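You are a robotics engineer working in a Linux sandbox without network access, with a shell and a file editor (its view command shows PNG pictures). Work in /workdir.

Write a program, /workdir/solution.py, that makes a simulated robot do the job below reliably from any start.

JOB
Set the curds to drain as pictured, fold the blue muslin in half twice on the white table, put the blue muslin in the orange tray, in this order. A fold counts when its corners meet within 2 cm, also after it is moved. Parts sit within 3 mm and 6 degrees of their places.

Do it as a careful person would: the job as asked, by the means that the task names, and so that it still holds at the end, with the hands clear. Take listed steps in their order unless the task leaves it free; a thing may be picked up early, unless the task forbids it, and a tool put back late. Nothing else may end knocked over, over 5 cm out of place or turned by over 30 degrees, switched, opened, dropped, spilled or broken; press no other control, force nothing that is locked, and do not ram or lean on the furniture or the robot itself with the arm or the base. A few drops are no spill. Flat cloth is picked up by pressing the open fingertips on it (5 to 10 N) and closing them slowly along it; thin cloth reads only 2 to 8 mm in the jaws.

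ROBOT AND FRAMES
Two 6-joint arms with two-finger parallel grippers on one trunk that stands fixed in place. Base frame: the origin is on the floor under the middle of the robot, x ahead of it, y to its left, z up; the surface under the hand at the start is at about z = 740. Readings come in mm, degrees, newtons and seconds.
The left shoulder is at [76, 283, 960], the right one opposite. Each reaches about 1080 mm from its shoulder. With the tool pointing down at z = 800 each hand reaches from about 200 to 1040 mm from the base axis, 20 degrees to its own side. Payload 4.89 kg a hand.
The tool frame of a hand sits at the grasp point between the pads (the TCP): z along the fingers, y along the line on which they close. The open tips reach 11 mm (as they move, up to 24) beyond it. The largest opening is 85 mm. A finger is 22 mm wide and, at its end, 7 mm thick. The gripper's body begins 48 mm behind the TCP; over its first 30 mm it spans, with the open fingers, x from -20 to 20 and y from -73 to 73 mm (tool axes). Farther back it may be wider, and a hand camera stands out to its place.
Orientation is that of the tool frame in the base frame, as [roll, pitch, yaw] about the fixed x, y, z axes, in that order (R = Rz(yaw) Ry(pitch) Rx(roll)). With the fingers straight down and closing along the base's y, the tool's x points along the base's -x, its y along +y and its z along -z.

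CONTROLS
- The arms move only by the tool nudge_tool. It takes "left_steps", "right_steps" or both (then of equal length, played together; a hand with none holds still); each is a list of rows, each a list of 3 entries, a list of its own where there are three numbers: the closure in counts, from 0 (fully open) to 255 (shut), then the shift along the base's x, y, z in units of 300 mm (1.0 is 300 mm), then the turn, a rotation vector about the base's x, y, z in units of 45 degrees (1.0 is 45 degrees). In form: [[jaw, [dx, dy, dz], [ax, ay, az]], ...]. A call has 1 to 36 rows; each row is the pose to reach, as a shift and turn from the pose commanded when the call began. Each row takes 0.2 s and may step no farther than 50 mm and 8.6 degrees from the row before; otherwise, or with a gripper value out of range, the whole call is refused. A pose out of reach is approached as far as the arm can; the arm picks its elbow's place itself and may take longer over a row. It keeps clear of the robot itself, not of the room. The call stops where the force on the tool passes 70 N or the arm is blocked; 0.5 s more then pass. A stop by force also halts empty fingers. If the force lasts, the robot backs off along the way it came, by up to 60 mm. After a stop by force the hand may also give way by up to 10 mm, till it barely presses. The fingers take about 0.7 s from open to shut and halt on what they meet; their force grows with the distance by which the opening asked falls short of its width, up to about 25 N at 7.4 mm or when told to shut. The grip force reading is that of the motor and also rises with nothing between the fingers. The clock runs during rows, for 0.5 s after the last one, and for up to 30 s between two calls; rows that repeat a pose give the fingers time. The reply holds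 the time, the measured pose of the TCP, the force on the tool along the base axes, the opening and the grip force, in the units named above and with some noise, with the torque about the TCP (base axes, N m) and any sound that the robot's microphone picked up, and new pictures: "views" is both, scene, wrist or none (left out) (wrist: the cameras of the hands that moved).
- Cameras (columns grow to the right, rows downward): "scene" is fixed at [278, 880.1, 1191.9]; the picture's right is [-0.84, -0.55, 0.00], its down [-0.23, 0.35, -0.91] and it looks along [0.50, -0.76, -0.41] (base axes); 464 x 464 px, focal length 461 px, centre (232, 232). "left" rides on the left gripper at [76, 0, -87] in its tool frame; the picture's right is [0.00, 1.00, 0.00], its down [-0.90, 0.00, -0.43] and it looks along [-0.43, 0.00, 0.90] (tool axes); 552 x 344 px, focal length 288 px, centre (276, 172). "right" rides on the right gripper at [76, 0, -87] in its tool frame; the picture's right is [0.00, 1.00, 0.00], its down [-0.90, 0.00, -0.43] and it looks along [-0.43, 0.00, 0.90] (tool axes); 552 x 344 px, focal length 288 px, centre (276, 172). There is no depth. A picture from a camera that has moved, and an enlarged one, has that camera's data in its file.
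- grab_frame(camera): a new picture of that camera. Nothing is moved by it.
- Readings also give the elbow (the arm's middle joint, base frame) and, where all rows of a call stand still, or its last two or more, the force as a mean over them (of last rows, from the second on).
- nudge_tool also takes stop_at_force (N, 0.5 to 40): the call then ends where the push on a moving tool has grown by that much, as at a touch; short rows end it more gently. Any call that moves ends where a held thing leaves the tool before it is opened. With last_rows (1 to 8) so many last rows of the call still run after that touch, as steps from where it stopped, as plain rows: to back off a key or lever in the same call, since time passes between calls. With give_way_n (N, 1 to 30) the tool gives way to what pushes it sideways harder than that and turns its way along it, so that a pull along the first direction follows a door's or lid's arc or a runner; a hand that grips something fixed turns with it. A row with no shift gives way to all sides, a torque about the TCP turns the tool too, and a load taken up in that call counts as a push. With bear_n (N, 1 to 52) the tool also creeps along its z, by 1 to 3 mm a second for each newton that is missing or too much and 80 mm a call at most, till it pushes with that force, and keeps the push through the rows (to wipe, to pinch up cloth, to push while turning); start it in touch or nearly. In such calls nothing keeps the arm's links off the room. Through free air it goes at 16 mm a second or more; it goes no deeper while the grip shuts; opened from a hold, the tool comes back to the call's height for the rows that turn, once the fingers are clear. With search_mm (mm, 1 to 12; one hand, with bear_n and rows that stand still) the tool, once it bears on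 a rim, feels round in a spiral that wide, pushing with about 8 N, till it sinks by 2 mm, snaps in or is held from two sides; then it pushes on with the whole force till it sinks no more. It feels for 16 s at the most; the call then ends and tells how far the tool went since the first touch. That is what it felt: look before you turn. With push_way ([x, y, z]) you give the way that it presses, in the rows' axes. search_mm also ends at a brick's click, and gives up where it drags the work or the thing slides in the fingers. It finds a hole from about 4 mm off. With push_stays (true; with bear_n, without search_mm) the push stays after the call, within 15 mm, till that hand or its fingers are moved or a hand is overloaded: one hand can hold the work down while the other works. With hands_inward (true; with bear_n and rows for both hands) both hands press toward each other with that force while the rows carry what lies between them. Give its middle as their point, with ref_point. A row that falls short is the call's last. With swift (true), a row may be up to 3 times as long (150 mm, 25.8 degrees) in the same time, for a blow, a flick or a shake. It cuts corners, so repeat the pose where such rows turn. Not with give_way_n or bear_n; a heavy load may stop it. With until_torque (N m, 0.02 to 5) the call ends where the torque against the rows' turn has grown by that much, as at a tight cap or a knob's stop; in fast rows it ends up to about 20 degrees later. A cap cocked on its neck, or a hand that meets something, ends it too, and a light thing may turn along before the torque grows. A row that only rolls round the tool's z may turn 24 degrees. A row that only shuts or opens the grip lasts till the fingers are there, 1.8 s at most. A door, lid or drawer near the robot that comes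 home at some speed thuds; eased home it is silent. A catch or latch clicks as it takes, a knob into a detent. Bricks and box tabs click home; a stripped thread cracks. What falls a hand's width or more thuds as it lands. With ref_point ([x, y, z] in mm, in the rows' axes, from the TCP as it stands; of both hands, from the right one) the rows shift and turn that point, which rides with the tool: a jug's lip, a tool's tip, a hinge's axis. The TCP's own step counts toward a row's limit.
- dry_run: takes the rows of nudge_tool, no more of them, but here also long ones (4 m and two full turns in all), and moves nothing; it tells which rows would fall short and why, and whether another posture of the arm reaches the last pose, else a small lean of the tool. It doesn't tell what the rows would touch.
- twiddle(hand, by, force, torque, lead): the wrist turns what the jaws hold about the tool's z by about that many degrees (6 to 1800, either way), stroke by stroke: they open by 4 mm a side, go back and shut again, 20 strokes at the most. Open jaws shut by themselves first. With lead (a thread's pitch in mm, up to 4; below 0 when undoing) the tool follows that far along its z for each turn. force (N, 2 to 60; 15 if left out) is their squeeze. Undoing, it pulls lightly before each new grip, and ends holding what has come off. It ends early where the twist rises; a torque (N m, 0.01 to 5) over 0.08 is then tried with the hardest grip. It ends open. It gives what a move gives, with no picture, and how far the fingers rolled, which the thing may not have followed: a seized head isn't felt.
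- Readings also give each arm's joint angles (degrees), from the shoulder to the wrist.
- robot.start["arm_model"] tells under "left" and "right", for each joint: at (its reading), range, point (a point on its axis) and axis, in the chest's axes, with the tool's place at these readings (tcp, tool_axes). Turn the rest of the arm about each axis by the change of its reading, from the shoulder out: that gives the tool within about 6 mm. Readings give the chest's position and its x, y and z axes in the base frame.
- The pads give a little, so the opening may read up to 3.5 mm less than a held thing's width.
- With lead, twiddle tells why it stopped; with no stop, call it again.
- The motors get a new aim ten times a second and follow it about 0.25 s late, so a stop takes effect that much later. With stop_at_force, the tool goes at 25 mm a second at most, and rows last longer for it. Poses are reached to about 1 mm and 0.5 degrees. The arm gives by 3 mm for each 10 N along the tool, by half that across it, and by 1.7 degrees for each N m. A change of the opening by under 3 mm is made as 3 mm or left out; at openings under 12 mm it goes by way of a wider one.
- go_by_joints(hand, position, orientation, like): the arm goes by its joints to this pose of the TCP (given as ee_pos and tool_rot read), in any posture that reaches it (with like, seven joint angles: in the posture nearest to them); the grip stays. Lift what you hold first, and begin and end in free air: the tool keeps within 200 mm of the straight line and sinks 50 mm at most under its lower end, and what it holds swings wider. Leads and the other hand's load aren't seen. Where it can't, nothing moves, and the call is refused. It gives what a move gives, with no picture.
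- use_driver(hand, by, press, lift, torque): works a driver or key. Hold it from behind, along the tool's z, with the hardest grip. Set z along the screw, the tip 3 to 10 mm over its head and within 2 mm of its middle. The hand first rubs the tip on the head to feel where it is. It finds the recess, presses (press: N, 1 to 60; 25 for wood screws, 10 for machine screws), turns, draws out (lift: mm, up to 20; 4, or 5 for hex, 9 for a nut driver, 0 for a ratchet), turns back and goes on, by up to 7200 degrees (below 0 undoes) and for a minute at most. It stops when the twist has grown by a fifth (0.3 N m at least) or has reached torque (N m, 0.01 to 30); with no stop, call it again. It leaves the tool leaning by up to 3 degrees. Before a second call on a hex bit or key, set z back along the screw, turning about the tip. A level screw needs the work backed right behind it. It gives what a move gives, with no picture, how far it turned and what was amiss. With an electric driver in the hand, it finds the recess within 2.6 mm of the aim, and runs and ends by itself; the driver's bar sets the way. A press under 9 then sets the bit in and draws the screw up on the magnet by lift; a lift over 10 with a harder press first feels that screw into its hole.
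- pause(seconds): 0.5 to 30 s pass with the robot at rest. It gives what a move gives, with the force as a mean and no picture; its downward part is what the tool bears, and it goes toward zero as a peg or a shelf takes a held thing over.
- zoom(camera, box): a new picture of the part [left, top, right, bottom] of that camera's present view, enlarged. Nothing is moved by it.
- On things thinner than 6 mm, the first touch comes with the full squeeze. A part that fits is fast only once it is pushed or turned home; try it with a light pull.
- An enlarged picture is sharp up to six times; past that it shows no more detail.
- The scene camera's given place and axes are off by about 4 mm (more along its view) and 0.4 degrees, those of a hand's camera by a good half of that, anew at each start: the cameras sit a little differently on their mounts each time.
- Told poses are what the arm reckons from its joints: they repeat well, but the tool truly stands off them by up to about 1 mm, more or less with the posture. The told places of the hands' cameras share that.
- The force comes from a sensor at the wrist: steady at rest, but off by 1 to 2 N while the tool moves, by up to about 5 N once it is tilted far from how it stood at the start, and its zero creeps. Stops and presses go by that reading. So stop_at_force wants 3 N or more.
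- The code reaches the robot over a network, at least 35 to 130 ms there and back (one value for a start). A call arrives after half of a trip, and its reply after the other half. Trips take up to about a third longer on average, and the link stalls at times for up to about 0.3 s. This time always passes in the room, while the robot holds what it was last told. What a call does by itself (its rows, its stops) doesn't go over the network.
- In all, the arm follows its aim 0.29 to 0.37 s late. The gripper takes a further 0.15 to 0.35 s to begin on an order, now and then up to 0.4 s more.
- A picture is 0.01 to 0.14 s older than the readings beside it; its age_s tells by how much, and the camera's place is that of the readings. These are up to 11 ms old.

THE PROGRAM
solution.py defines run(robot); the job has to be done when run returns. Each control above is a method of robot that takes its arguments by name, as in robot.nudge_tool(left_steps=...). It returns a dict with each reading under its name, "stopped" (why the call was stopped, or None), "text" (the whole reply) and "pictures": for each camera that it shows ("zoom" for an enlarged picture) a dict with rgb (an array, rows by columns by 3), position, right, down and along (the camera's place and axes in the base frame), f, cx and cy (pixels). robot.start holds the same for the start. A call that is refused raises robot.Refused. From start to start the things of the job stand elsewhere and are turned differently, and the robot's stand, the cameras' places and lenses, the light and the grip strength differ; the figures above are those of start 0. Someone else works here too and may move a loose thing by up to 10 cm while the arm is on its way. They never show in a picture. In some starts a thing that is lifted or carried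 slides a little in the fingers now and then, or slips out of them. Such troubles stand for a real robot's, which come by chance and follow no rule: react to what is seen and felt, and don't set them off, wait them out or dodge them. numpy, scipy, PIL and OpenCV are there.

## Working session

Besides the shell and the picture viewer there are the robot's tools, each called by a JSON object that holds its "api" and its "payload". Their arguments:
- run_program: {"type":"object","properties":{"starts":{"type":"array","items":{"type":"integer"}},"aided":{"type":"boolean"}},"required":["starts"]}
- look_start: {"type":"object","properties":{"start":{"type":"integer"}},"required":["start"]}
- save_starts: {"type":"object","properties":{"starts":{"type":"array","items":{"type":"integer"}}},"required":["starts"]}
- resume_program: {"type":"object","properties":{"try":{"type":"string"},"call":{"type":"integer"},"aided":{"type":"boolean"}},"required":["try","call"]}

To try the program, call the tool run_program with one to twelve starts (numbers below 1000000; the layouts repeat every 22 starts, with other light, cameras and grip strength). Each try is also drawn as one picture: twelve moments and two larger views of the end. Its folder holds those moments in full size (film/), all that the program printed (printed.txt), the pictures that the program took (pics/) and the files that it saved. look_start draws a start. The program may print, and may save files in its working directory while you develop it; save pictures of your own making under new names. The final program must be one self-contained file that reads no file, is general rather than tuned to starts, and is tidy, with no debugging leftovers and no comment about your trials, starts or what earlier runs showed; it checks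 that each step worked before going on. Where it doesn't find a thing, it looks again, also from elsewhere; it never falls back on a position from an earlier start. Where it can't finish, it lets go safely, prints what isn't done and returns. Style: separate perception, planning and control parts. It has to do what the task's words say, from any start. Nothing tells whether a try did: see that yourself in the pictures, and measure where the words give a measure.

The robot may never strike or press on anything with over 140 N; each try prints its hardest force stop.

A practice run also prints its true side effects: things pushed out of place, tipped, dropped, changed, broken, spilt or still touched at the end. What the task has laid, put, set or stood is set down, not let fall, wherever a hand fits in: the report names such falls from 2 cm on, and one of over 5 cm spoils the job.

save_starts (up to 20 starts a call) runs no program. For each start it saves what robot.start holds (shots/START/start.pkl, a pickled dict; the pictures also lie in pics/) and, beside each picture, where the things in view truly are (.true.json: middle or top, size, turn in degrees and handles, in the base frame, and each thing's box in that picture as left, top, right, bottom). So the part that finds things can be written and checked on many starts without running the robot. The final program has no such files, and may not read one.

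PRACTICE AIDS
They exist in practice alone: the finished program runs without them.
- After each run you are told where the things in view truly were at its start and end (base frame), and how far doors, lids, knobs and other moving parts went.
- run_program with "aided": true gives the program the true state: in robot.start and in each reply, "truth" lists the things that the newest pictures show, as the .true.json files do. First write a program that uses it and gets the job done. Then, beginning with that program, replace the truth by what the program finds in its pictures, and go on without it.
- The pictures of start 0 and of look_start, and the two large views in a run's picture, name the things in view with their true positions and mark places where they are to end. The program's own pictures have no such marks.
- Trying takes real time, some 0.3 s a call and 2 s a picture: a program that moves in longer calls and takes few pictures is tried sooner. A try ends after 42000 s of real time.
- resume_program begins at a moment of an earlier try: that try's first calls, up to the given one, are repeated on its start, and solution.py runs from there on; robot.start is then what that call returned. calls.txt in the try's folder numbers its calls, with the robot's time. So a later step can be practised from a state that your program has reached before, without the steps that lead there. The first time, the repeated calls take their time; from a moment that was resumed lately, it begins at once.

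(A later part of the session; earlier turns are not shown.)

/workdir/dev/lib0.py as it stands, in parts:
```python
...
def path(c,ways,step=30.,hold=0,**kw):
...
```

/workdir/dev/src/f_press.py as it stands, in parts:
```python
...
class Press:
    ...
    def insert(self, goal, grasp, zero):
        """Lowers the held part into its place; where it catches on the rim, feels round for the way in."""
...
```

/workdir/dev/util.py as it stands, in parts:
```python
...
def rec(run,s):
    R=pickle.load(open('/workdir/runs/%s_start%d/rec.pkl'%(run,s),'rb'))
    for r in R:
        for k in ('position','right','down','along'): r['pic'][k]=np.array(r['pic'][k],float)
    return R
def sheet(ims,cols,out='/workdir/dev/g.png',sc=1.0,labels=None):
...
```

{"api": "run_program", "payload": {"starts": [0,1,2,3,4,5,6,7,8,9,10,11], "aided": true}}

```text
start 0: the program ran to its end; ended at 117 s after 68 calls; force stops 0; side effects: none; picture: runs/021_start0/film.png
truly, at the start (base frame, mm): green curd mould middle [851.0, 190.0, 770.0], turned -96.0 degrees; stemmed follower middle [787.0, 323.0, 770.0], turned -85.0 degrees; ring weight middle [772.0, 421.0, 750.0], turned -90.0 degrees; yellow curd mould middle [937.0, 199.0, 770.0], turned -91.0 degrees; stemmed follower middle [772.0, 215.0, 770.0], turned -78.0 degrees; ring weight middle [865.0, 404.0, 750.0], turned -60.0 degrees; red curd mould middle [652.0, 107.0, 770.0], turned -90.0 degrees; stemmed follower middle [888.0, 331.0, 770.0], turned -89.0 degrees; ring weight middle [954.0, 401.0, 750.0], turned -82.0 degrees; pressing bar middle [679.0, 297.0, 746.0], turned -73.0 degrees; blue muslin middle [836.0, -121.0, 740.0], its own corners [[681.0, 38.0, 741.0], [678.0, -265.0, 741.0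], [982.0, -273.0, 741.0], [984.0, 29.0, 742.0]], 100% lying open; white table top [950.0, -70.0, 740.0], turned -90.0 degrees; cloth tray top [800.0, -436.0, 744.0], turned -72.0 degrees; orange tray middle [800.0, -436.0, 755.0], turned -72.0 degrees
truly, at the end (base frame, mm): green curd mould middle [851.0, 190.0, 770.0], turned -96.0 degrees; stemmed follower middle [787.0, 323.0, 770.0], turned -85.0 degrees; ring weight middle [772.0, 421.0, 750.0], turned -90.0 degrees; yellow curd mould middle [937.0, 199.0, 770.0], turned -91.0 degrees; stemmed follower middle [772.0, 215.0, 770.0], turned -78.0 degrees; ring weight middle [865.0, 404.0, 750.0], turned -60.0 degrees; red curd mould middle [652.0, 107.0, 770.0], turned -90.0 degrees; stemmed follower middle [888.0, 331.0, 770.0], turned -89.0 degrees; ring weight middle [954.0, 401.0, 750.0], turned -82.0 degrees; pressing bar middle [679.0, 297.0, 746.0], turned -73.0 degrees; blue muslin middle [782.0, -425.0, 748.0], its own corners [[768.0, -523.0, 747.0], [761.0, -524.0, 745.0], [768.0, -527.0, 745.0], [765.0, -512.0, 749.0]], 28% lying open; white table top [950.0, -70.0, 740.0], turned -90.0 degrees; cloth tray top [800.0, -436.0, 744.0], turned -72.0 degrees; orange tray middle [800.0, -436.0, 755.0], turned -72.0 degrees

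start 1: the program ran to its end; ended at 131 s after 68 calls; force stops 0; side effects: none; picture: runs/021_start1/film.png
truly, at the start (base frame, mm): green curd mould middle [849.0, 198.0, 770.0], turned -85.0 degrees; stemmed follower middle [720.0, 286.0, 770.0], turned -89.0 degrees; ring weight middle [759.0, 383.0, 750.0], turned -80.0 degrees; yellow curd mould middle [942.0, 202.0, 770.0], turned -111.0 degrees; stemmed follower middle [790.0, 273.0, 770.0], turned -89.0 degrees; ring weight middle [845.0, 362.0, 750.0], turned -90.0 degrees; red curd mould middle [758.0, 185.0, 770.0], turned -64.0 degrees; stemmed follower middle [916.0, 291.0, 770.0], turned -80.0 degrees; ring weight middle [954.0, 367.0, 750.0], turned -109.0 degrees; pressing bar middle [657.0, 266.0, 746.0], turned -92.0 degrees; blue muslin middle [836.0, -121.0, 740.0], its own corners [[681.0, 38.0, 741.0], [678.0, -265.0, 741.0], [982.0, -273.0, 741.0], [984.0, 29.0, 742.0]], 100% lying open; white table top [950.0, -70.0, 740.0], turned -90.0 degrees; cloth tray top [919.0, -432.0, 744.0], turned -94.0 degrees
truly, at the end (base frame, mm): green curd mould middle [849.0, 198.0, 770.0], turned -85.0 degrees; stemmed follower middle [720.0, 286.0, 770.0], turned -89.0 degrees; ring weight middle [759.0, 383.0, 750.0], turned -80.0 degrees; yellow curd mould middle [942.0, 202.0, 770.0], turned -111.0 degrees; stemmed follower middle [790.0, 273.0, 770.0], turned -89.0 degrees; ring weight middle [845.0, 362.0, 750.0], turned -90.0 degrees; red curd mould middle [758.0, 185.0, 770.0], turned -64.0 degrees; stemmed follower middle [916.0, 291.0, 770.0], turned -80.0 degrees; ring weight middle [954.0, 367.0, 750.0], turned -109.0 degrees; pressing bar middle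 [657.0, 266.0, 746.0], turned -92.0 degrees; blue muslin middle [926.0, -410.0, 760.0], its own corners [[864.0, -511.0, 745.0], [844.0, -485.0, 757.0], [846.0, -491.0, 750.0], [1039.0, -321.0, 773.0]], 25% lying open; white table top [950.0, -70.0, 740.0], turned -90.0 degrees; cloth tray top [919.0, -432.0, 744.0], turned -94.0 degrees; orange tray middle [919.0, -432.0, 755.0], turned -94.0 degrees

start 2: the program ran to its end; ended at 128 s after 68 calls; force stops 0; side effects: none; picture: runs/021_start2/film.png
truly, at the start (base frame, mm): green curd mould middle [851.0, 185.0, 770.0], turned -101.0 degrees; stemmed follower middle [767.0, 240.0, 770.0], turned -111.0 degrees; ring weight middle [766.0, 361.0, 750.0], turned -80.0 degrees; yellow curd mould middle [939.0, 213.0, 770.0], turned -82.0 degrees; stemmed follower middle [842.0, 299.0, 770.0], turned -86.0 degrees; ring weight middle [844.0, 393.0, 750.0], turned -66.0 degrees; red curd mould middle [676.0, 99.0, 770.0], turned -75.0 degrees; stemmed follower middle [952.0, 295.0, 770.0], turned -97.0 degrees; ring weight middle [936.0, 370.0, 750.0], turned -78.0 degrees; pressing bar middle [689.0, 309.0, 746.0], turned -84.0 degrees; blue muslin middle [836.0, -121.0, 740.0], its own corners [[681.0, 38.0, 741.0], [678.0, -265.0, 741.0], [982.0, -273.0, 741.0], [984.0, 29.0, 742.0]], 100% lying open; white table top [950.0, -70.0, 740.0], turned -90.0 degrees; cloth tray top [947.0, -468.0, 744.0], turned -124.0 degrees
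truly, at the end (base frame, mm): green curd mould middle [851.0, 185.0, 770.0], turned -101.0 degrees; stemmed follower middle [767.0, 240.0, 770.0], turned -111.0 degrees; ring weight middle [766.0, 361.0, 750.0], turned -80.0 degrees; yellow curd mould middle [939.0, 213.0, 770.0], turned -82.0 degrees; stemmed follower middle [842.0, 299.0, 770.0], turned -86.0 degrees; ring weight middle [844.0, 393.0, 750.0], turned -66.0 degrees; red curd mould middle [676.0, 99.0, 770.0], turned -75.0 degrees; stemmed follower middle [952.0, 295.0, 770.0], turned -97.0 degrees; ring weight middle [936.0, 370.0, 750.0], turned -78.0 degrees; pressing bar middle [689.0, 309.0, 746.0], turned -84.0 degrees; blue muslin middle [928.0, -477.0, 748.0], its own corners [[970.0, -564.0, 747.0], [968.0, -567.0, 745.0], [972.0, -568.0, 745.0], [969.0, -553.0, 750.0]], 27% lying open; white table top [950.0, -70.0, 740.0], turned -90.0 degrees; cloth tray top [947.0, -468.0, 744.0], turned -124.0 degrees; orange tray middle [947.0, -468.0, 755.0], turned -124.0 degrees

start 3: the program ran to its end; ended at 133 s after 68 calls; force stops 0; side effects: none; picture: runs/021_start3/film.png
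truly, at the start (base frame, mm): green curd mould middle [847.0, 181.0, 770.0], turned -78.0 degrees; stemmed follower middle [749.0, 284.0, 770.0], turned -84.0 degrees; ring weight middle [766.0, 387.0, 750.0], turned -63.0 degrees; yellow curd mould middle [938.0, 202.0, 770.0], turned -104.0 degrees; stemmed follower middle [874.0, 311.0, 770.0], turned -86.0 degrees; ring weight middle [855.0, 408.0, 750.0], turned -119.0 degrees; red curd mould middle [752.0, 192.0, 770.0], turned -90.0 degrees; stemmed follower middle [1021.0, 283.0, 770.0], turned -80.0 degrees; ring weight middle [956.0, 383.0, 750.0], turned -77.0 degrees; pressing bar middle [682.0, 245.0, 746.0], turned -85.0 degrees; blue muslin middle [836.0, -121.0, 740.0], its own corners [[681.0, 38.0, 741.0], [678.0, -265.0, 741.0], [982.0, -273.0, 741.0], [984.0, 29.0, 742.0]], 100% lying open; white table top [950.0, -70.0, 740.0], turned -90.0 degrees; cloth tray top [867.0, -447.0, 744.0], turned -114.0 degrees; old wedge middle [717.0, 764.0, 752.0], turned 10.0 degrees; mustard portion middle [600.0, 765.0, 752.0], turned -90.0 degrees
truly, at the end (base frame, mm): green curd mould middle [847.0, 181.0, 770.0], turned -78.0 degrees; stemmed follower middle [749.0, 284.0, 770.0], turned -84.0 degrees; ring weight middle [766.0, 387.0, 750.0], turned -63.0 degrees; yellow curd mould middle [938.0, 202.0, 770.0], turned -104.0 degrees; stemmed follower middle [874.0, 311.0, 770.0], turned -86.0 degrees; ring weight middle [855.0, 408.0, 750.0], turned -119.0 degrees; red curd mould middle [752.0, 192.0, 770.0], turned -90.0 degrees; stemmed follower middle [1021.0, 283.0, 770.0], turned -80.0 degrees; ring weight middle [956.0, 383.0, 750.0], turned -77.0 degrees; pressing bar middle [682.0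, 245.0, 746.0], turned -85.0 degrees; blue muslin middle [855.0, -453.0, 747.0], its own corners [[914.0, -534.0, 746.0], [906.0, -537.0, 745.0], [908.0, -536.0, 745.0], [913.0, -523.0, 750.0]], 27% lying open; white table top [950.0, -70.0, 740.0], turned -90.0 degrees; cloth tray top [867.0, -447.0, 744.0], turned -114.0 degrees; orange tray middle [867.0, -447.0, 755.0], turned -114.0 degrees

start 4: the program ran to its end; ended at 128 s after 68 calls; force stops 0; side effects: none; picture: runs/021_start4/film.png
truly, at the start (base frame, mm): green curd mould middle [850.0, 182.0, 770.0], turned -93.0 degrees; stemmed follower middle [752.0, 331.0, 770.0], turned -62.0 degrees; ring weight middle [841.0, 433.0, 750.0], turned -109.0 degrees; yellow curd mould middle [941.0, 187.0, 770.0], turned -105.0 degrees; stemmed follower middle [855.0, 262.0, 770.0], turned -91.0 degrees; ring weight middle [864.0, 361.0, 750.0], turned -74.0 degrees; red curd mould middle [765.0, 194.0, 770.0], turned -88.0 degrees; stemmed follower middle [945.0, 280.0, 770.0], turned -70.0 degrees; ring weight middle [970.0, 400.0, 750.0], turned -108.0 degrees; pressing bar middle [661.0, 228.0, 746.0], turned -76.0 degrees; blue muslin middle [836.0, -121.0, 740.0], its own corners [[681.0, 38.0, 741.0], [678.0, -265.0, 741.0], [982.0, -273.0, 741.0], [984.0, 30.0, 742.0]], 100% lying open; white table top [950.0, -70.0, 740.0], turned -90.0 degrees; cloth tray top [872.0, -462.0, 744.0], turned -65.0 degrees
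truly, at the end (base frame, mm): green curd mould middle [850.0, 182.0, 770.0], turned -93.0 degrees; stemmed follower middle [752.0, 331.0, 770.0], turned -62.0 degrees; ring weight middle [841.0, 433.0, 750.0], turned -109.0 degrees; yellow curd mould middle [941.0, 187.0, 770.0], turned -105.0 degrees; stemmed follower middle [855.0, 262.0, 770.0], turned -91.0 degrees; ring weight middle [864.0, 361.0, 750.0], turned -74.0 degrees; red curd mould middle [765.0, 194.0, 770.0], turned -88.0 degrees; stemmed follower middle [945.0, 280.0, 770.0], turned -70.0 degrees; ring weight middle [970.0, 400.0, 750.0], turned -108.0 degrees; pressing bar middle [661.0, 228.0, 746.0], turned -76.0 degrees; blue muslin middle [859.0, -468.0, 748.0], its own corners [[849.0, -561.0, 747.0], [839.0, -558.0, 746.0], [840.0, -562.0, 745.0], [855.0, -552.0, 750.0]], 28% lying open; white table top [950.0, -70.0, 740.0], turned -90.0 degrees; cloth tray top [872.0, -462.0, 744.0], turned -65.0 degrees; orange tray middle [872.0, -462.0, 755.0], turned -65.0 degrees

start 5: the program ran to its end; ended at 131 s after 68 calls; force stops 0; side effects: none; picture: runs/021_start5/film.png
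truly, at the start (base frame, mm): green curd mould middle [851.0, 174.0, 770.0], turned -85.0 degrees; stemmed follower middle [766.0, 305.0, 770.0], turned -88.0 degrees; ring weight middle [817.0, 431.0, 750.0], turned -87.0 degrees; yellow curd mould middle [956.0, 181.0, 770.0], turned -68.0 degrees; stemmed follower middle [853.0, 277.0, 770.0], turned -88.0 degrees; ring weight middle [877.0, 357.0, 750.0], turned -95.0 degrees; red curd mould middle [756.0, 189.0, 770.0], turned -116.0 degrees; stemmed follower middle [937.0, 280.0, 770.0], turned -80.0 degrees; ring weight middle [957.0, 356.0, 750.0], turned -86.0 degrees; pressing bar middle [651.0, 303.0, 746.0], turned -95.0 degrees; blue muslin middle [836.0, -121.0, 740.0], its own corners [[681.0, 38.0, 741.0], [678.0, -265.0, 741.0], [982.0, -273.0, 741.0], [984.0, 29.0, 742.0]], 100% lying open; white table top [950.0, -70.0, 740.0], turned -90.0 degrees; cloth tray top [883.0, -441.0, 744.0], turned -122.0 degrees; orange tray middle [883.0, -441.0, 755.0], turned -122.0 degrees
truly, at the end (base frame, mm): green curd mould middle [851.0, 174.0, 770.0], turned -85.0 degrees; stemmed follower middle [766.0, 305.0, 770.0], turned -88.0 degrees; ring weight middle [817.0, 431.0, 750.0], turned -87.0 degrees; yellow curd mould middle [956.0, 181.0, 770.0], turned -68.0 degrees; stemmed follower middle [853.0, 277.0, 770.0], turned -88.0 degrees; ring weight middle [877.0, 357.0, 750.0], turned -95.0 degrees; red curd mould middle [756.0, 189.0, 770.0], turned -116.0 degrees; stemmed follower middle [937.0, 280.0, 770.0], turned -80.0 degrees; ring weight middle [957.0, 356.0, 750.0], turned -86.0 degrees; pressing bar middle [651.0, 303.0, 746.0], turned -95.0 degrees; blue muslin middle [869.0,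 -454.0, 748.0], its own corners [[914.0, -542.0, 747.0], [913.0, -545.0, 745.0], [920.0, -541.0, 745.0], [911.0, -531.0, 749.0]], 28% lying open; white table top [950.0, -70.0, 740.0], turned -90.0 degrees; cloth tray top [883.0, -442.0, 744.0], turned -122.0 degrees; orange tray middle [883.0, -442.0, 755.0], turned -122.0 degrees

start 6: the program ran to its end; ended at 136 s after 68 calls; force stops 0; side effects: none; picture: runs/021_start6/film.png
truly, at the start (base frame, mm): green curd mould middle [840.0, 195.0, 770.0], turned -87.0 degrees; stemmed follower middle [778.0, 302.0, 770.0], turned -106.0 degrees; ring weight middle [783.0, 402.0, 750.0], turned -92.0 degrees; yellow curd mould middle [949.0, 184.0, 770.0], turned -100.0 degrees; stemmed follower middle [878.0, 339.0, 770.0], turned -91.0 degrees; ring weight middle [867.0, 416.0, 750.0], turned -71.0 degrees; red curd mould middle [761.0, 195.0, 770.0], turned -80.0 degrees; stemmed follower middle [938.0, 259.0, 770.0], turned -90.0 degrees; ring weight middle [962.0, 377.0, 750.0], turned -114.0 degrees; pressing bar middle [661.0, 225.0, 746.0], turned -87.0 degrees; blue muslin middle [836.0, -121.0, 740.0], its own corners [[681.0, 38.0, 741.0], [678.0, -265.0, 741.0], [982.0, -273.0, 741.0], [984.0, 29.0, 742.0]], 100% lying open; white table top [950.0, -70.0, 740.0], turned -90.0 degrees; cloth tray top [820.0, -440.0, 744.0], turned -105.0 degrees; mustard portion middle [600.0, 765.0, 752.0], turned -90.0 degrees
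truly, at the end (base frame, mm): green curd mould middle [840.0, 195.0, 770.0], turned -87.0 degrees; stemmed follower middle [778.0, 302.0, 770.0], turned -106.0 degrees; ring weight middle [783.0, 402.0, 750.0], turned -92.0 degrees; yellow curd mould middle [949.0, 184.0, 770.0], turned -100.0 degrees; stemmed follower middle [878.0, 339.0, 770.0], turned -91.0 degrees; ring weight middle [867.0, 416.0, 750.0], turned -71.0 degrees; red curd mould middle [761.0, 195.0, 770.0], turned -80.0 degrees; stemmed follower middle [938.0, 259.0, 770.0], turned -90.0 degrees; ring weight middle [962.0, 377.0, 750.0], turned -114.0 degrees; pressing bar middle [661.0, 225.0, 746.0], turned -87.0 degrees; blue muslin middle [799.0, -439.0, 748.0], its own corners [[721.0, -505.0, 746.0], [720.0, -497.0, 745.0], [723.0, -498.0, 745.0], [731.0, -502.0, 749.0]], 27% lying open; white table top [950.0, -70.0, 740.0], turned -90.0 degrees; cloth tray top [804.0, -448.0, 744.0], turned -106.0 degrees; orange tray middle [804.0, -448.0, 755.0], turned -106.0 degrees

start 7: the program ran to its end; ended at 127 s after 68 calls; force stops 0; side effects: none; picture: runs/021_start7/film.png
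truly, at the start (base frame, mm): green curd mould middle [847.0, 216.0, 770.0], turned -88.0 degrees; stemmed follower middle [755.0, 280.0, 770.0], turned -100.0 degrees; ring weight middle [864.0, 441.0, 750.0], turned -77.0 degrees; yellow curd mould middle [936.0, 212.0, 770.0], turned -105.0 degrees; stemmed follower middle [857.0, 341.0, 770.0], turned -81.0 degrees; ring weight middle [756.0, 361.0, 750.0], turned -81.0 degrees; red curd mould middle [660.0, 95.0, 770.0], turned -75.0 degrees; stemmed follower middle [1011.0, 325.0, 770.0], turned -99.0 degrees; ring weight middle [921.0, 378.0, 750.0], turned -90.0 degrees; pressing bar middle [686.0, 258.0, 746.0], turned -93.0 degrees; blue muslin middle [836.0, -121.0, 740.0], its own corners [[681.0, 38.0, 741.0], [678.0, -265.0, 741.0], [982.0, -273.0, 741.0], [984.0, 29.0, 742.0]], 100% lying open; white table top [950.0, -70.0, 740.0], turned -90.0 degrees; cloth tray top [937.0, -432.0, 744.0], turned -76.0 degrees
truly, at the end (base frame, mm): green curd mould middle [847.0, 216.0, 770.0], turned -88.0 degrees; stemmed follower middle [755.0, 280.0, 770.0], turned -100.0 degrees; ring weight middle [864.0, 441.0, 750.0], turned -77.0 degrees; yellow curd mould middle [936.0, 212.0, 770.0], turned -105.0 degrees; stemmed follower middle [857.0, 341.0, 770.0], turned -81.0 degrees; ring weight middle [756.0, 361.0, 750.0], turned -81.0 degrees; red curd mould middle [660.0, 95.0, 770.0], turned -75.0 degrees; stemmed follower middle [1011.0, 325.0, 770.0], turned -99.0 degrees; ring weight middle [921.0, 378.0, 750.0], turned -90.0 degrees; pressing bar middle [686.0, 258.0, 746.0], turned -93.0 degrees; blue muslin middle [915.0, -427.0, 748.0], its own corners [[891.0, -520.0, 746.0], [881.0,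 -522.0, 746.0], [882.0, -526.0, 745.0], [889.0, -513.0, 749.0]], 28% lying open; white table top [950.0, -70.0, 740.0], turned -90.0 degrees; cloth tray top [937.0, -432.0, 744.0], turned -76.0 degrees; orange tray middle [937.0, -432.0, 755.0], turned -76.0 degrees

start 8: the program ran to its end; ended at 127 s after 68 calls; force stops 0; side effects: none; picture: runs/021_start8/film.png
truly, at the start (base frame, mm): green curd mould middle [840.0, 215.0, 770.0], turned -90.0 degrees; stemmed follower middle [771.0, 309.0, 770.0], turned -79.0 degrees; ring weight middle [791.0, 405.0, 750.0], turned -107.0 degrees; yellow curd mould middle [938.0, 185.0, 770.0], turned -110.0 degrees; stemmed follower middle [854.0, 304.0, 770.0], turned -89.0 degrees; ring weight middle [855.0, 388.0, 750.0], turned -91.0 degrees; red curd mould middle [752.0, 208.0, 770.0], turned -106.0 degrees; stemmed follower middle [962.0, 296.0, 770.0], turned -91.0 degrees; ring weight middle [929.0, 385.0, 750.0], turned -115.0 degrees; pressing bar middle [666.0, 274.0, 746.0], turned -93.0 degrees; blue muslin middle [836.0, -121.0, 740.0], its own corners [[681.0, 38.0, 741.0], [678.0, -265.0, 741.0], [982.0, -273.0, 741.0], [984.0, 29.0, 742.0]], 100% lying open; white table top [950.0, -70.0, 740.0], turned -90.0 degrees; cloth tray top [786.0, -426.0, 744.0], turned -103.0 degrees; old wedge middle [717.0, 764.0, 752.0], turned 10.0 degrees
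truly, at the end (base frame, mm): green curd mould middle [840.0, 215.0, 770.0], turned -90.0 degrees; stemmed follower middle [771.0, 309.0, 770.0], turned -79.0 degrees; ring weight middle [791.0, 405.0, 750.0], turned -107.0 degrees; yellow curd mould middle [938.0, 185.0, 770.0], turned -110.0 degrees; stemmed follower middle [854.0, 304.0, 770.0], turned -89.0 degrees; ring weight middle [855.0, 388.0, 750.0], turned -91.0 degrees; red curd mould middle [752.0, 208.0, 770.0], turned -106.0 degrees; stemmed follower middle [962.0, 296.0, 770.0], turned -91.0 degrees; ring weight middle [929.0, 385.0, 750.0], turned -115.0 degrees; pressing bar middle [666.0, 274.0, 746.0], turned -93.0 degrees; blue muslin middle [773.0, -417.0, 749.0], its own corners [[709.0, -483.0, 750.0], [698.0, -487.0, 749.0], [699.0, -488.0, 745.0], [712.0, -478.0, 750.0]], 28% lying open; white table top [950.0, -70.0, 740.0], turned -90.0 degrees; cloth tray top [786.0, -426.0, 744.0], turned -103.0 degrees; orange tray middle [786.0, -426.0, 755.0], turned -103.0 degrees

start 9: the program ran to its end; ended at 125 s after 68 calls; force stops 0; side effects: none; picture: runs/021_start9/film.png
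truly, at the start (base frame, mm): green curd mould middle [847.0, 211.0, 770.0], turned -101.0 degrees; stemmed follower middle [758.0, 229.0, 770.0], turned -94.0 degrees; ring weight middle [883.0, 439.0, 750.0], turned -85.0 degrees; yellow curd mould middle [959.0, 184.0, 770.0], turned -78.0 degrees; stemmed follower middle [819.0, 326.0, 770.0], turned -100.0 degrees; ring weight middle [807.0, 405.0, 750.0], turned -82.0 degrees; red curd mould middle [663.0, 91.0, 770.0], turned -89.0 degrees; stemmed follower middle [960.0, 285.0, 770.0], turned -85.0 degrees; ring weight middle [920.0, 363.0, 750.0], turned -70.0 degrees; pressing bar middle [657.0, 274.0, 746.0], turned -100.0 degrees; blue muslin middle [836.0, -121.0, 740.0], its own corners [[681.0, 38.0, 741.0], [678.0, -265.0, 741.0], [982.0, -273.0, 741.0], [984.0, 29.0, 742.0]], 100% lying open; white table top [950.0, -70.0, 740.0], turned -90.0 degrees; cloth tray top [873.0, -448.0, 744.0], turned -76.0 degrees; mustard portion middle [600.0, 765.0, 752.0], turned -90.0 degrees
truly, at the end (base frame, mm): green curd mould middle [847.0, 211.0, 770.0], turned -101.0 degrees; stemmed follower middle [758.0, 229.0, 770.0], turned -94.0 degrees; ring weight middle [883.0, 439.0, 750.0], turned -85.0 degrees; yellow curd mould middle [959.0, 184.0, 770.0], turned -78.0 degrees; stemmed follower middle [819.0, 326.0, 770.0], turned -100.0 degrees; ring weight middle [807.0, 405.0, 750.0], turned -82.0 degrees; red curd mould middle [663.0, 91.0, 770.0], turned -89.0 degrees; stemmed follower middle [960.0, 285.0, 770.0], turned -85.0 degrees; ring weight middle [920.0, 363.0, 750.0], turned -70.0 degrees; pressing bar middle [657.0, 274.0, 746.0], turned -100.0 degrees; blue muslin middle [849.0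, -443.0, 747.0], its own corners [[824.0, -543.0, 746.0], [822.0, -541.0, 745.0], [829.0, -541.0, 745.0], [829.0, -531.0, 749.0]], 27% lying open; white table top [950.0, -70.0, 740.0], turned -90.0 degrees; cloth tray top [869.0, -452.0, 744.0], turned -76.0 degrees; orange tray middle [869.0, -452.0, 755.0], turned -76.0 degrees

start 10: the program ran to its end; ended at 115 s after 68 calls; force stops 0; side effects: none; picture: runs/021_start10/film.png
truly, at the start (base frame, mm): green curd mould middle [854.0, 186.0, 770.0], turned -90.0 degrees; stemmed follower middle [781.0, 291.0, 770.0], turned -109.0 degrees; ring weight middle [848.0, 442.0, 750.0], turned -80.0 degrees; yellow curd mould middle [950.0, 187.0, 770.0], turned -105.0 degrees; stemmed follower middle [861.0, 289.0, 770.0], turned -99.0 degrees; ring weight middle [783.0, 366.0, 750.0], turned -81.0 degrees; red curd mould middle [755.0, 205.0, 770.0], turned -89.0 degrees; stemmed follower middle [955.0, 281.0, 770.0], turned -83.0 degrees; ring weight middle [957.0, 375.0, 750.0], turned -82.0 degrees; pressing bar middle [634.0, 242.0, 746.0], turned -91.0 degrees; blue muslin middle [836.0, -121.0, 740.0], its own corners [[681.0, 38.0, 741.0], [678.0, -265.0, 741.0], [982.0, -273.0, 741.0], [984.0, 29.0, 742.0]], 100% lying open; white table top [950.0, -70.0, 740.0], turned -90.0 degrees; cloth tray top [800.0, -442.0, 744.0], turned -120.0 degrees
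truly, at the end (base frame, mm): green curd mould middle [854.0, 186.0, 770.0], turned -90.0 degrees; stemmed follower middle [781.0, 291.0, 770.0], turned -109.0 degrees; ring weight middle [848.0, 442.0, 750.0], turned -80.0 degrees; yellow curd mould middle [950.0, 187.0, 770.0], turned -105.0 degrees; stemmed follower middle [861.0, 289.0, 770.0], turned -99.0 degrees; ring weight middle [783.0, 366.0, 750.0], turned -81.0 degrees; red curd mould middle [755.0, 205.0, 770.0], turned -89.0 degrees; stemmed follower middle [955.0, 281.0, 770.0], turned -83.0 degrees; ring weight middle [957.0, 375.0, 750.0], turned -82.0 degrees; pressing bar middle [634.0, 242.0, 746.0], turned -91.0 degrees; blue muslin middle [784.0, -458.0, 748.0], its own corners [[829.0, -539.0, 747.0], [830.0, -540.0, 746.0], [833.0, -543.0, 745.0], [825.0, -529.0, 750.0]], 27% lying open; white table top [950.0, -70.0, 740.0], turned -90.0 degrees; cloth tray top [800.0, -442.0, 744.0], turned -120.0 degrees; orange tray middle [800.0, -442.0, 755.0], turned -120.0 degrees

start 11: the program ran to its end; ended at 129 s after 70 calls; force stops 0; side effects: none; picture: runs/021_start11/film.png
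truly, at the start (base frame, mm): green curd mould middle [847.0, 177.0, 770.0], turned -102.0 degrees; stemmed follower middle [771.0, 298.0, 770.0], turned -83.0 degrees; ring weight middle [823.0, 436.0, 750.0], turned -67.0 degrees; yellow curd mould middle [931.0, 188.0, 770.0], turned -95.0 degrees; stemmed follower middle [854.0, 266.0, 770.0], turned -86.0 degrees; ring weight middle [760.0, 368.0, 750.0], turned -81.0 degrees; red curd mould middle [752.0, 218.0, 770.0], turned -98.0 degrees; stemmed follower middle [957.0, 306.0, 770.0], turned -71.0 degrees; ring weight middle [950.0, 411.0, 750.0], turned -82.0 degrees; pressing bar middle [665.0, 287.0, 746.0], turned -103.0 degrees; blue muslin middle [836.0, -121.0, 740.0], its own corners [[681.0, 38.0, 741.0], [678.0, -265.0, 741.0], [982.0, -273.0, 741.0], [984.0, 29.0, 742.0]], 100% lying open; white table top [950.0, -70.0, 740.0], turned -90.0 degrees; cloth tray top [846.0, -437.0, 744.0], turned -125.0 degrees
truly, at the end (base frame, mm): green curd mould middle [847.0, 177.0, 770.0], turned -102.0 degrees; stemmed follower middle [771.0, 298.0, 770.0], turned -83.0 degrees; ring weight middle [823.0, 436.0, 750.0], turned -67.0 degrees; yellow curd mould middle [931.0, 188.0, 770.0], turned -95.0 degrees; stemmed follower middle [854.0, 266.0, 770.0], turned -86.0 degrees; ring weight middle [760.0, 368.0, 750.0], turned -81.0 degrees; red curd mould middle [752.0, 218.0, 770.0], turned -98.0 degrees; stemmed follower middle [957.0, 306.0, 770.0], turned -71.0 degrees; ring weight middle [950.0, 411.0, 750.0], turned -82.0 degrees; pressing bar middle [665.0, 287.0, 746.0], turned -103.0 degrees; blue muslin middle [830.0, -446.0, 749.0], its own corners [[865.0, -530.0, 747.0], [874.0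, -535.0, 745.0], [877.0, -533.0, 745.0], [870.0, -525.0, 750.0]], 26% lying open; white table top [950.0, -70.0, 740.0], turned -90.0 degrees; cloth tray top [846.0, -437.0, 744.0], turned -125.0 degrees; orange tray middle [846.0, -437.0, 755.0], turned -125.0 degrees
```

```bash
cd /workdir; python3 dev/st.py 021 lift,lay,fold1; python3 dev/st.py 021 fold1,pinchB,arc,leftoff,fold2,clamp4,hang,laid,end | sed 's/fold1[^|]*| //'
```

```text
0: {inset1=3} | lift dA(-8,7,-2) dB(-6,7,2) w[2.0, 2.0] F(25,24) | lay dA(-6,8,1) dB(-6,8,0) w[2.0, 2.0] F(24,25) | fold1 A(-14,34,0) B(-18,-269,-4) dA(-7,7,1) dB(-5,8,0)
1: {inset1=6, jump=8} | lift dA(-12,7,-3) dB(-8,6,1) w[2.0, 2.0] F(17,19) | lay dA(-5,7,1) dB(-5,7,1) w[2.0, 2.0] F(18,20) | fold1 A(-14,34,0) B(-18,-268,-5) dA(-5,8,1) dB(-5,7,2)
2: {inset1=9, jump=8} | lift dA(-10,6,-3) dB(-4,5,1) w[2.4, 2.4] F(3,3) | lay dA(-5,5,1) dB(-3,5,4) w[2.4, 2.4] F(3,3) | fold1 A(-14,34,0) B(-18,-268,-5) dA(-6,5,1) dB(-3,5,4)
3: {inset1=19} | lift dA(-8,7,-4) dB(-1,5,0) w[2.0, 2.0] F(39,41) | lay dA(-10,5,1) dB(-3,4,1) w[2.0, 2.0] F(39,41) | fold1 A(-14,32,0) B(-18,-270,-4) dA(-9,5,1) dB(-3,4,2)
4: {inset1=0, drift=20, trail=0} | lift dA(-15,8,-4) dB(-2,6,2) w[1.6, 2.3] F(31,4) | lay dA(-9,5,1) dB(-3,5,4) w[1.6, 2.3] F(31,4) | fold1 A(-12,36,0) B(-20,-266,-6) dA(-9,5,1) dB(-3,4,5)
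5: {inset1=6, lean1=25, drift=24} | lift dA(-5,7,-4) dB(-4,6,0) w[2.0, 2.0] F(32,31) | lay dA(-6,6,1) dB(-2,5,4) w[2.0, 2.0] F(32,31) | fold1 A(-16,35,-2) B(-22,-268,-8) dA(-5,6,1) dB(-2,5,4)
6: {inset1=6, sweep=8, trail=45} | lift dA(-9,7,-4) dB(-1,5,0) w[2.1, 2.1] F(32,33) | lay dA(-12,6,1) dB(-5,5,-1) w[2.1, 2.1] F(32,33) | fold1 A(-10,34,0) B(-17,-268,-3) dA(-9,6,2) dB(-4,5,0)
7: {inset1=19, jump=8, lean1=25} | lift dA(-6,6,-5) dB(-1,6,0) w[2.0, 2.0] F(10,13) | lay dA(-5,6,1) dB(-1,5,5) w[2.0, 2.0] F(9,13) | fold1 A(-16,33,-1) B(-20,-269,-6) dA(-5,6,0) dB(-1,4,4)
8: {inset1=3, lean1=40, high=12} | lift dA(-21,8,-3) dB(-3,6,1) w[2.0, 2.0] F(25,26) | lay dA(-3,6,1) dB(-2,6,5) w[2.0, 2.0] F(25,26) | fold1 A(-16,33,-2) B(-21,-270,-6) dA(-3,6,1) dB(-2,5,5)
9: {inset1=6, over=32, drop=10} | lift dA(-7,7,-3) dB(-1,5,0) w[1.9, 1.9] F(26,27) | lay dA(-7,7,0) dB(-7,6,1) w[1.9, 1.9] F(26,26) | fold1 A(-18,34,-3) B(-22,-268,-8) dA(-7,7,0) dB(-6,6,1)
10: {inset1=9, sweep=6, trail=0} | lift dA(-7,7,-6) dB(-3,6,0) w[2.0, 2.0] F(29,25) | lay dA(-8,6,2) dB(-5,7,0) w[2.0, 2.0] F(28,26) | fold1 A(-12,34,0) B(-16,-269,-2) dA(-7,7,1) dB(-3,6,1)
11: {inset1=6, over=29, jump=8, high=24} | lift dA(-4,7,-4) dB(-1,6,1) w[2.6, 2.6] F(5,3) | lay dA(-6,6,1) dB(-3,7,3) w[2.6, 2.6] F(5,4) | fold1 A(-18,34,-2) B(-22,-268,-8) dA(-5,6,1) dB(-3,7,3)
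0: {inset1=3} | pinchB B+(2,0) w8.4 | arc *28* e(6,10,24) | leftoff *27* e(6,10,22) | fold2 *15* e(4,6,4) B(-16,-4) dA(-2,-8,-6) dB(-5,6,-1) | clamp4 *12* e(2,4,-2) w3.5 | hang *14* e(-2,3,-6) w2.9 | laid *13* e(-2,6,-3) | end *16* e(2,8,3) top771
1: {inset1=6, jump=8} | pinchB B+(4,0) w2.0 | arc *29* e(10,0,26) | leftoff *29* e(12,-4,24) | fold2 *43* e(19,-14,16) B(-24,-4) dA(-15,-18,-31) dB(-3,7,1) | clamp4 *34* e(16,-19,-2) w3.2 | hang *249* e(4,-4,-117) w2.3 | laid *250* e(100,64,2) | end *260* e(106,72,6) top791
2: {inset1=9, jump=8} | pinchB B+(2,1) w4.0 | arc *32* e(9,9,26) | leftoff *32* e(10,10,26) | fold2 *16* e(5,5,8) B(-18,-6) dA(-4,-2,-6) dB(-4,4,4) | clamp4 *8* e(3,2,0) w4.0 | hang *10* e(-4,2,-6) w2.8 | laid *9* e(-3,3,-4) | end *16* e(0,9,4) top767
3: {inset1=19} | pinchB B+(2,2) w6.4 | arc *26* e(12,-4,22) | leftoff *28* e(12,-4,22) | fold2 *14* e(6,-6,2) B(-16,0) dA(-9,-1,-4) dB(-3,3,1) | clamp4 *12* e(4,-6,0) w3.2 | hang *12* e(4,2,-2) w2.8 | laid *10* e(4,2,-1) | end *16* e(6,8,3) top765
4: {inset1=0, drift=20, trail=0} | pinchB B+(4,3) w4.8 | arc *27* e(12,-4,23) | leftoff *27* e(12,-4,23) | fold2 *16* e(7,-6,5) B(-19,-4) dA(-8,0,-3) dB(-2,3,1) | clamp4 *13* e(6,-8,0) w3.6 | hang *13* e(7,-2,-4) w2.9 | laid *13* e(8,-4,-2) | end *19* e(12,4,3) top768
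5: {inset1=6, lean1=25, drift=24} | pinchB B+(2,2) w2.3 | arc *33* e(10,9,27) | leftoff *35* e(10,8,30) | fold2 *16* e(6,4,8) B(-23,-10) dA(-3,-3,-4) dB(-2,5,3) | clamp4 *13* e(0,2,2) w4.0 | hang *13* e(-4,1,0) w3.2 | laid *13* e(-4,1,2) | end *15* e(-4,6,3) top771
6: {inset1=6, sweep=8, trail=45} | pinchB B+(3,2) w2.5 | arc *25* e(10,-6,20) | leftoff *25* e(10,-8,20) | fold2 *12* e(4,-6,3) B(-16,-2) dA(-7,-2,-3) dB(-3,3,1) | clamp4 *11* e(3,-6,2) w3.6 | hang *12* e(3,-8,1) w2.9 | laid *11* e(3,-6,0) | end *13* e(4,-6,2) top767
7: {inset1=19, jump=8, lean1=25} | pinchB B+(4,2) w7.5 | arc *32* e(12,4,26) | leftoff *33* e(12,5,28) | fold2 *15* e(8,2,8) B(-22,-6) dA(-1,-5,-2) dB(-2,5,5) | clamp4 *9* e(6,1,-2) w3.7 | hang *10* e(3,0,-8) w2.7 | laid *9* e(3,2,-6) | end *15* e(8,8,2) top773
8: {inset1=3, lean1=40, high=12} | pinchB B+(4,1) w8.4 | arc *28* e(10,10,20) | leftoff *28* e(12,10,20) | fold2 *19* e(8,6,10) B(-24,-12) dA(0,-3,-5) dB(-2,4,3) | clamp4 *20* e(0,0,2) w3.5 | hang *21* e(2,0,-2) w3.2 | laid *21* e(2,0,1) | end *17* e(12,7,3) top772
9: {inset1=6, over=32, drop=10} | pinchB B+(2,1) w6.7 | arc *32* e(4,8,28) | leftoff *33* e(2,8,29) | fold2 *14* e(0,3,6) B(-18,-8) dA(-7,-6,-10) dB(-6,4,1) | clamp4 *9* e(-2,1,2) w3.7 | hang *10* e(-1,2,0) w3.3 | laid *9* e(-1,2,2) | end *13* e(1,4,2) top765
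10: {inset1=9, sweep=6, trail=0} | pinchB B+(2,1) w7.1 | arc *28* e(6,10,23) | leftoff *27* e(5,11,22) | fold2 *12* e(2,6,4) B(-14,-2) dA(-5,-5,-5) dB(-3,4,0) | clamp4 *8* e(1,4,0) w3.6 | hang *10* e(-4,1,-3) w2.7 | laid *9* e(-4,0,-3) | end *17* e(-4,8,3) top769
11: {inset1=6, over=29, jump=8, high=24} | pinchB B+(3,4) w2.9 | arc *40* e(8,9,34) | leftoff *39* e(8,8,34) | fold2 *20* e(2,6,14) B(-18,-6) dA(-6,2,-5) dB(-5,5,5) | clamp4 *12* e(-3,5,1) w3.8 | hang *15* e(-10,2,0) w3.2 | laid *15* e(-9,1,2) | end *13* e(-8,6,4) top771
```

```bash
cd /workdir && cat > dev/pk.py <<'E'
import sys; sys.path.insert(0,'/workdir/dev')
from util import *
run,tag=sys.argv[1:3]; ss=[int(x) for x in sys.argv[3].split(',')]; k=int(sys.argv[4]) if len(sys.argv)>4 else -1
ims=[];lab=[]
for s in ss:
    for t in tag.split(','):
        R=[r for r in rec(run,s) if r['tag']==t]
        if R: im=R[k]['pic']['rgb']; f=360/im.shape[1]; ims.append(cv2.resize(im,None,fx=f,fy=f,interpolation=cv2.INTER_AREA)); lab.append('%d %s'%(s,t))
sheet(ims,4,labels=lab)
E
python3 dev/pk.py 021 "peek arc" 0,1,2,3,4,6,7,10; for s in 0 1 2 3 4 6; do grep "FOLD1" runs/021_start$s/log.txt | cut -c1-80;  grep "NOTE \(fold1\|clampA\|pinchB\|arc\)" runs/021_start$s/log.txt | cut -c1-150 | sed 's/\.0//g'; grep -B2 "NOTE arc" runs/021_start$s/log.txt | grep right | cut -c1-100;  grep -B3 "NOTE clampA" runs/021_start$s/log.txt | grep right | tail -1| cut -c1-100; done
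```

```text
FOLD1 True [ -17.9   37.5  -15.8 -269.   131.6 -278.6  135.1   26.3] Box(centre=
NOTE fold1 [[[583, 37, 741], [581, -265, 737], [586, -273, 737], [590, 30, 740]], 754, [29.9, 29.9], [0.1, 0]]
NOTE clampA [[[586, 37, 750], [581, -265, 737], [586, -272, 736], [591, 30, 746]], 754, [85.1, 2], [0.1, 25.3]]
NOTE pinchB [[[587, 37, 750], [583, -265, 739], [588, -272, 739], [592, 29, 746]], 754, [8.4, 2], [15.1, 24.4]]
NOTE arc [[[589, -266, 763], [583, -273, 738], [588, -279, 738], [595, -265, 760]], 763, [2, 2], [24.6, 24.6]]
#46 84.9 right [580.3, -255.5, 768.0] [119.7, 0.5, 90.4] F [-1.2, 0.9, -3.2] w 2.0 24.6  
#42 71.0 right [576.5, 23.3, 755.3] [-119.9, 0.5, -90.1] F [-1.1, 0.2, 0.4] w 2.0 25.3  
FOLD1 True [ -16.4   36.8  -14.6 -269.   130.3 -277.9  134.5   24. ] Box(centre=
NOTE fold1 [[[584, 38, 741], [580, -265, 737], [585, -272, 735], [589, 30, 740]], 754, [29.9, 29.9], [0, 0.1]]
NOTE clampA [[[586, 37, 750], [580, -265, 737], [585, -272, 735], [591, 30, 747]], 754, [85.3, 2], [0.1, 28.8]]
NOTE pinchB [[[587, 37, 750], [585, -265, 740], [589, -272, 740], [592, 29, 747]], 757, [2, 2], [29.5, 29.3]]
NOTE arc [[[588, -265, 764], [579, -260, 738], [582, -268, 737], [594, -264, 762]], 764, [2, 2], [28.6, 29.3]]
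#46 94.8 right [580.1, -252.9, 768.7] [119.6, 0.2, 90.3] F [5.5, 4.1, 0.8] w 2.0 29.3  
#42 79.9 right [576.6, 22.3, 754.3] [-119.7, 0.4, -90.2] F [0.4, 1.7, 2.8] w 2.0 28.8  
FOLD1 True [ -16.3   35.3  -17.2 -265.7  130.8 -277.8  136.1   22.5] Box(centre=
NOTE fold1 [[[584, 37, 741], [581, -266, 738], [584, -271, 734], [590, 32, 740]], 753, [30.4, 30.4], [0.1, 0]]
NOTE clampA [[[587, 37, 750], [581, -266, 738], [583, -270, 735], [591, 32, 747]], 753, [85.2, 2], [0, 29]]
NOTE pinchB [[[587, 36, 750], [583, -265, 738], [586, -270, 734], [592, 31, 747]], 756, [4, 2], [7.9, 28.7]]
NOTE arc [[[591, -264, 763], [583, -272, 738], [586, -276, 734], [596, -266, 761]], 765, [2.8, 2], [3.5, 28.9]]
#46 94.6 right [581.6, -253.2, 768.4] [119.5, 0.3, 90.4] F [2.7, 2.5, 3.6] w 2.0 28.9  
#42 80.7 right [577.4, 20.9, 754.9] [-119.9, 0.4, -90.2] F [-0.4, 0.8, 7.5] w 2.0 29.0  
FOLD1 True [ -18.6   33.4  -16.8 -268.6  132.5 -279.5  134.    23.9] Box(centre=
NOTE fold1 [[[583, 35, 741], [582, -268, 738], [585, -272, 736], [592, 30, 740]], 753, [30, 30], [0.1, 0.1]]
NOTE clampA [[[585, 36, 752], [582, -267, 738], [585, -271, 736], [593, 31, 747]], 753, [85.3, 2], [0.2, 40.5]]
NOTE pinchB [[[586, 36, 752], [584, -266, 739], [588, -271, 739], [594, 30, 747]], 760, [6.4, 2], [27.4, 40.2]]
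NOTE arc [[[594, -269, 764], [585, -264, 741], [588, -267, 740], [602, -270, 760]], 772, [2.4, 2], [10.9, 40.4]]
#46 97.7 right [586.2, -256.5, 768.1] [119.5, 0.0, 90.7] F [2.0, -2.6, 3.2] w 2.0 40.4  
#42 83.5 right [578.0, 19.4, 755.2] [-119.7, 0.2, -89.6] F [0.6, -5.5, 7.6] w 2.0 40.5  
FOLD1 True [ -17.6   36.2  -18.9 -264.4  128.7 -276.8  135.6   24.7] Box(centre=
NOTE fold1 [[[584, 39, 741], [580, -264, 738], [583, -268, 733], [593, 34, 740]], 753, [29.6, 30], [0.1, 0.1]]
NOTE clampA [[[587, 39, 750], [580, -263, 738], [582, -268, 734], [594, 34, 746]], 753, [85.2, 2], [0, 30.8]]
NOTE pinchB [[[587, 39, 750], [585, -261, 739], [586, -265, 737], [594, 34, 746]], 764, [4.8, 2], [5.9, 31.2]]
NOTE arc [[[591, -265, 763], [583, -260, 739], [584, -263, 737], [599, -267, 759]], 771, [2, 2], [31, 31]]
#46 93.3 right [582.4, -252.6, 767.6] [119.1, 0.4, 90.5] F [4.1, -0.1, -0.7] w 2.0 31.0  
#42 79.0 right [578.4, 21.6, 755.3] [-119.2, 0.1, -90.1] F [3.0, -1.6, 4.1] w 2.0 30.8  
FOLD1 True [ -15.3   36.3  -16.1 -270.1  132.3 -279.4  138.5   24.5] Box(centre=
NOTE fold1 [[[586, 37, 742], [582, -266, 738], [586, -271, 738], [595, 31, 740]], 753, [30, 30], [0.1, 0.1]]
NOTE clampA [[[588, 37, 750], [582, -266, 738], [586, -271, 738], [596, 31, 745]], 753, [84.7, 2.1], [0.2, 33]]
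NOTE pinchB [[[588, 37, 750], [585, -265, 741], [589, -269, 740], [596, 30, 745]], 764, [2.5, 2.1], [17.8, 32.6]]
NOTE arc [[[590, -266, 762], [583, -258, 740], [587, -261, 740], [599, -266, 757]], 773, [2.5, 2.1], [17.2, 33.2]]
#46 99.9 right [580.0, -254.6, 767.3] [119.2, 0.0, 90.3] F [1.2, 2.9, -2.9] w 2.1 33.2  
#42 85.9 right [576.8, 21.1, 755.6] [-119.4, 0.2, -89.9] F [0.3, 0.9, 2.8] w 2.1 33.0  
```

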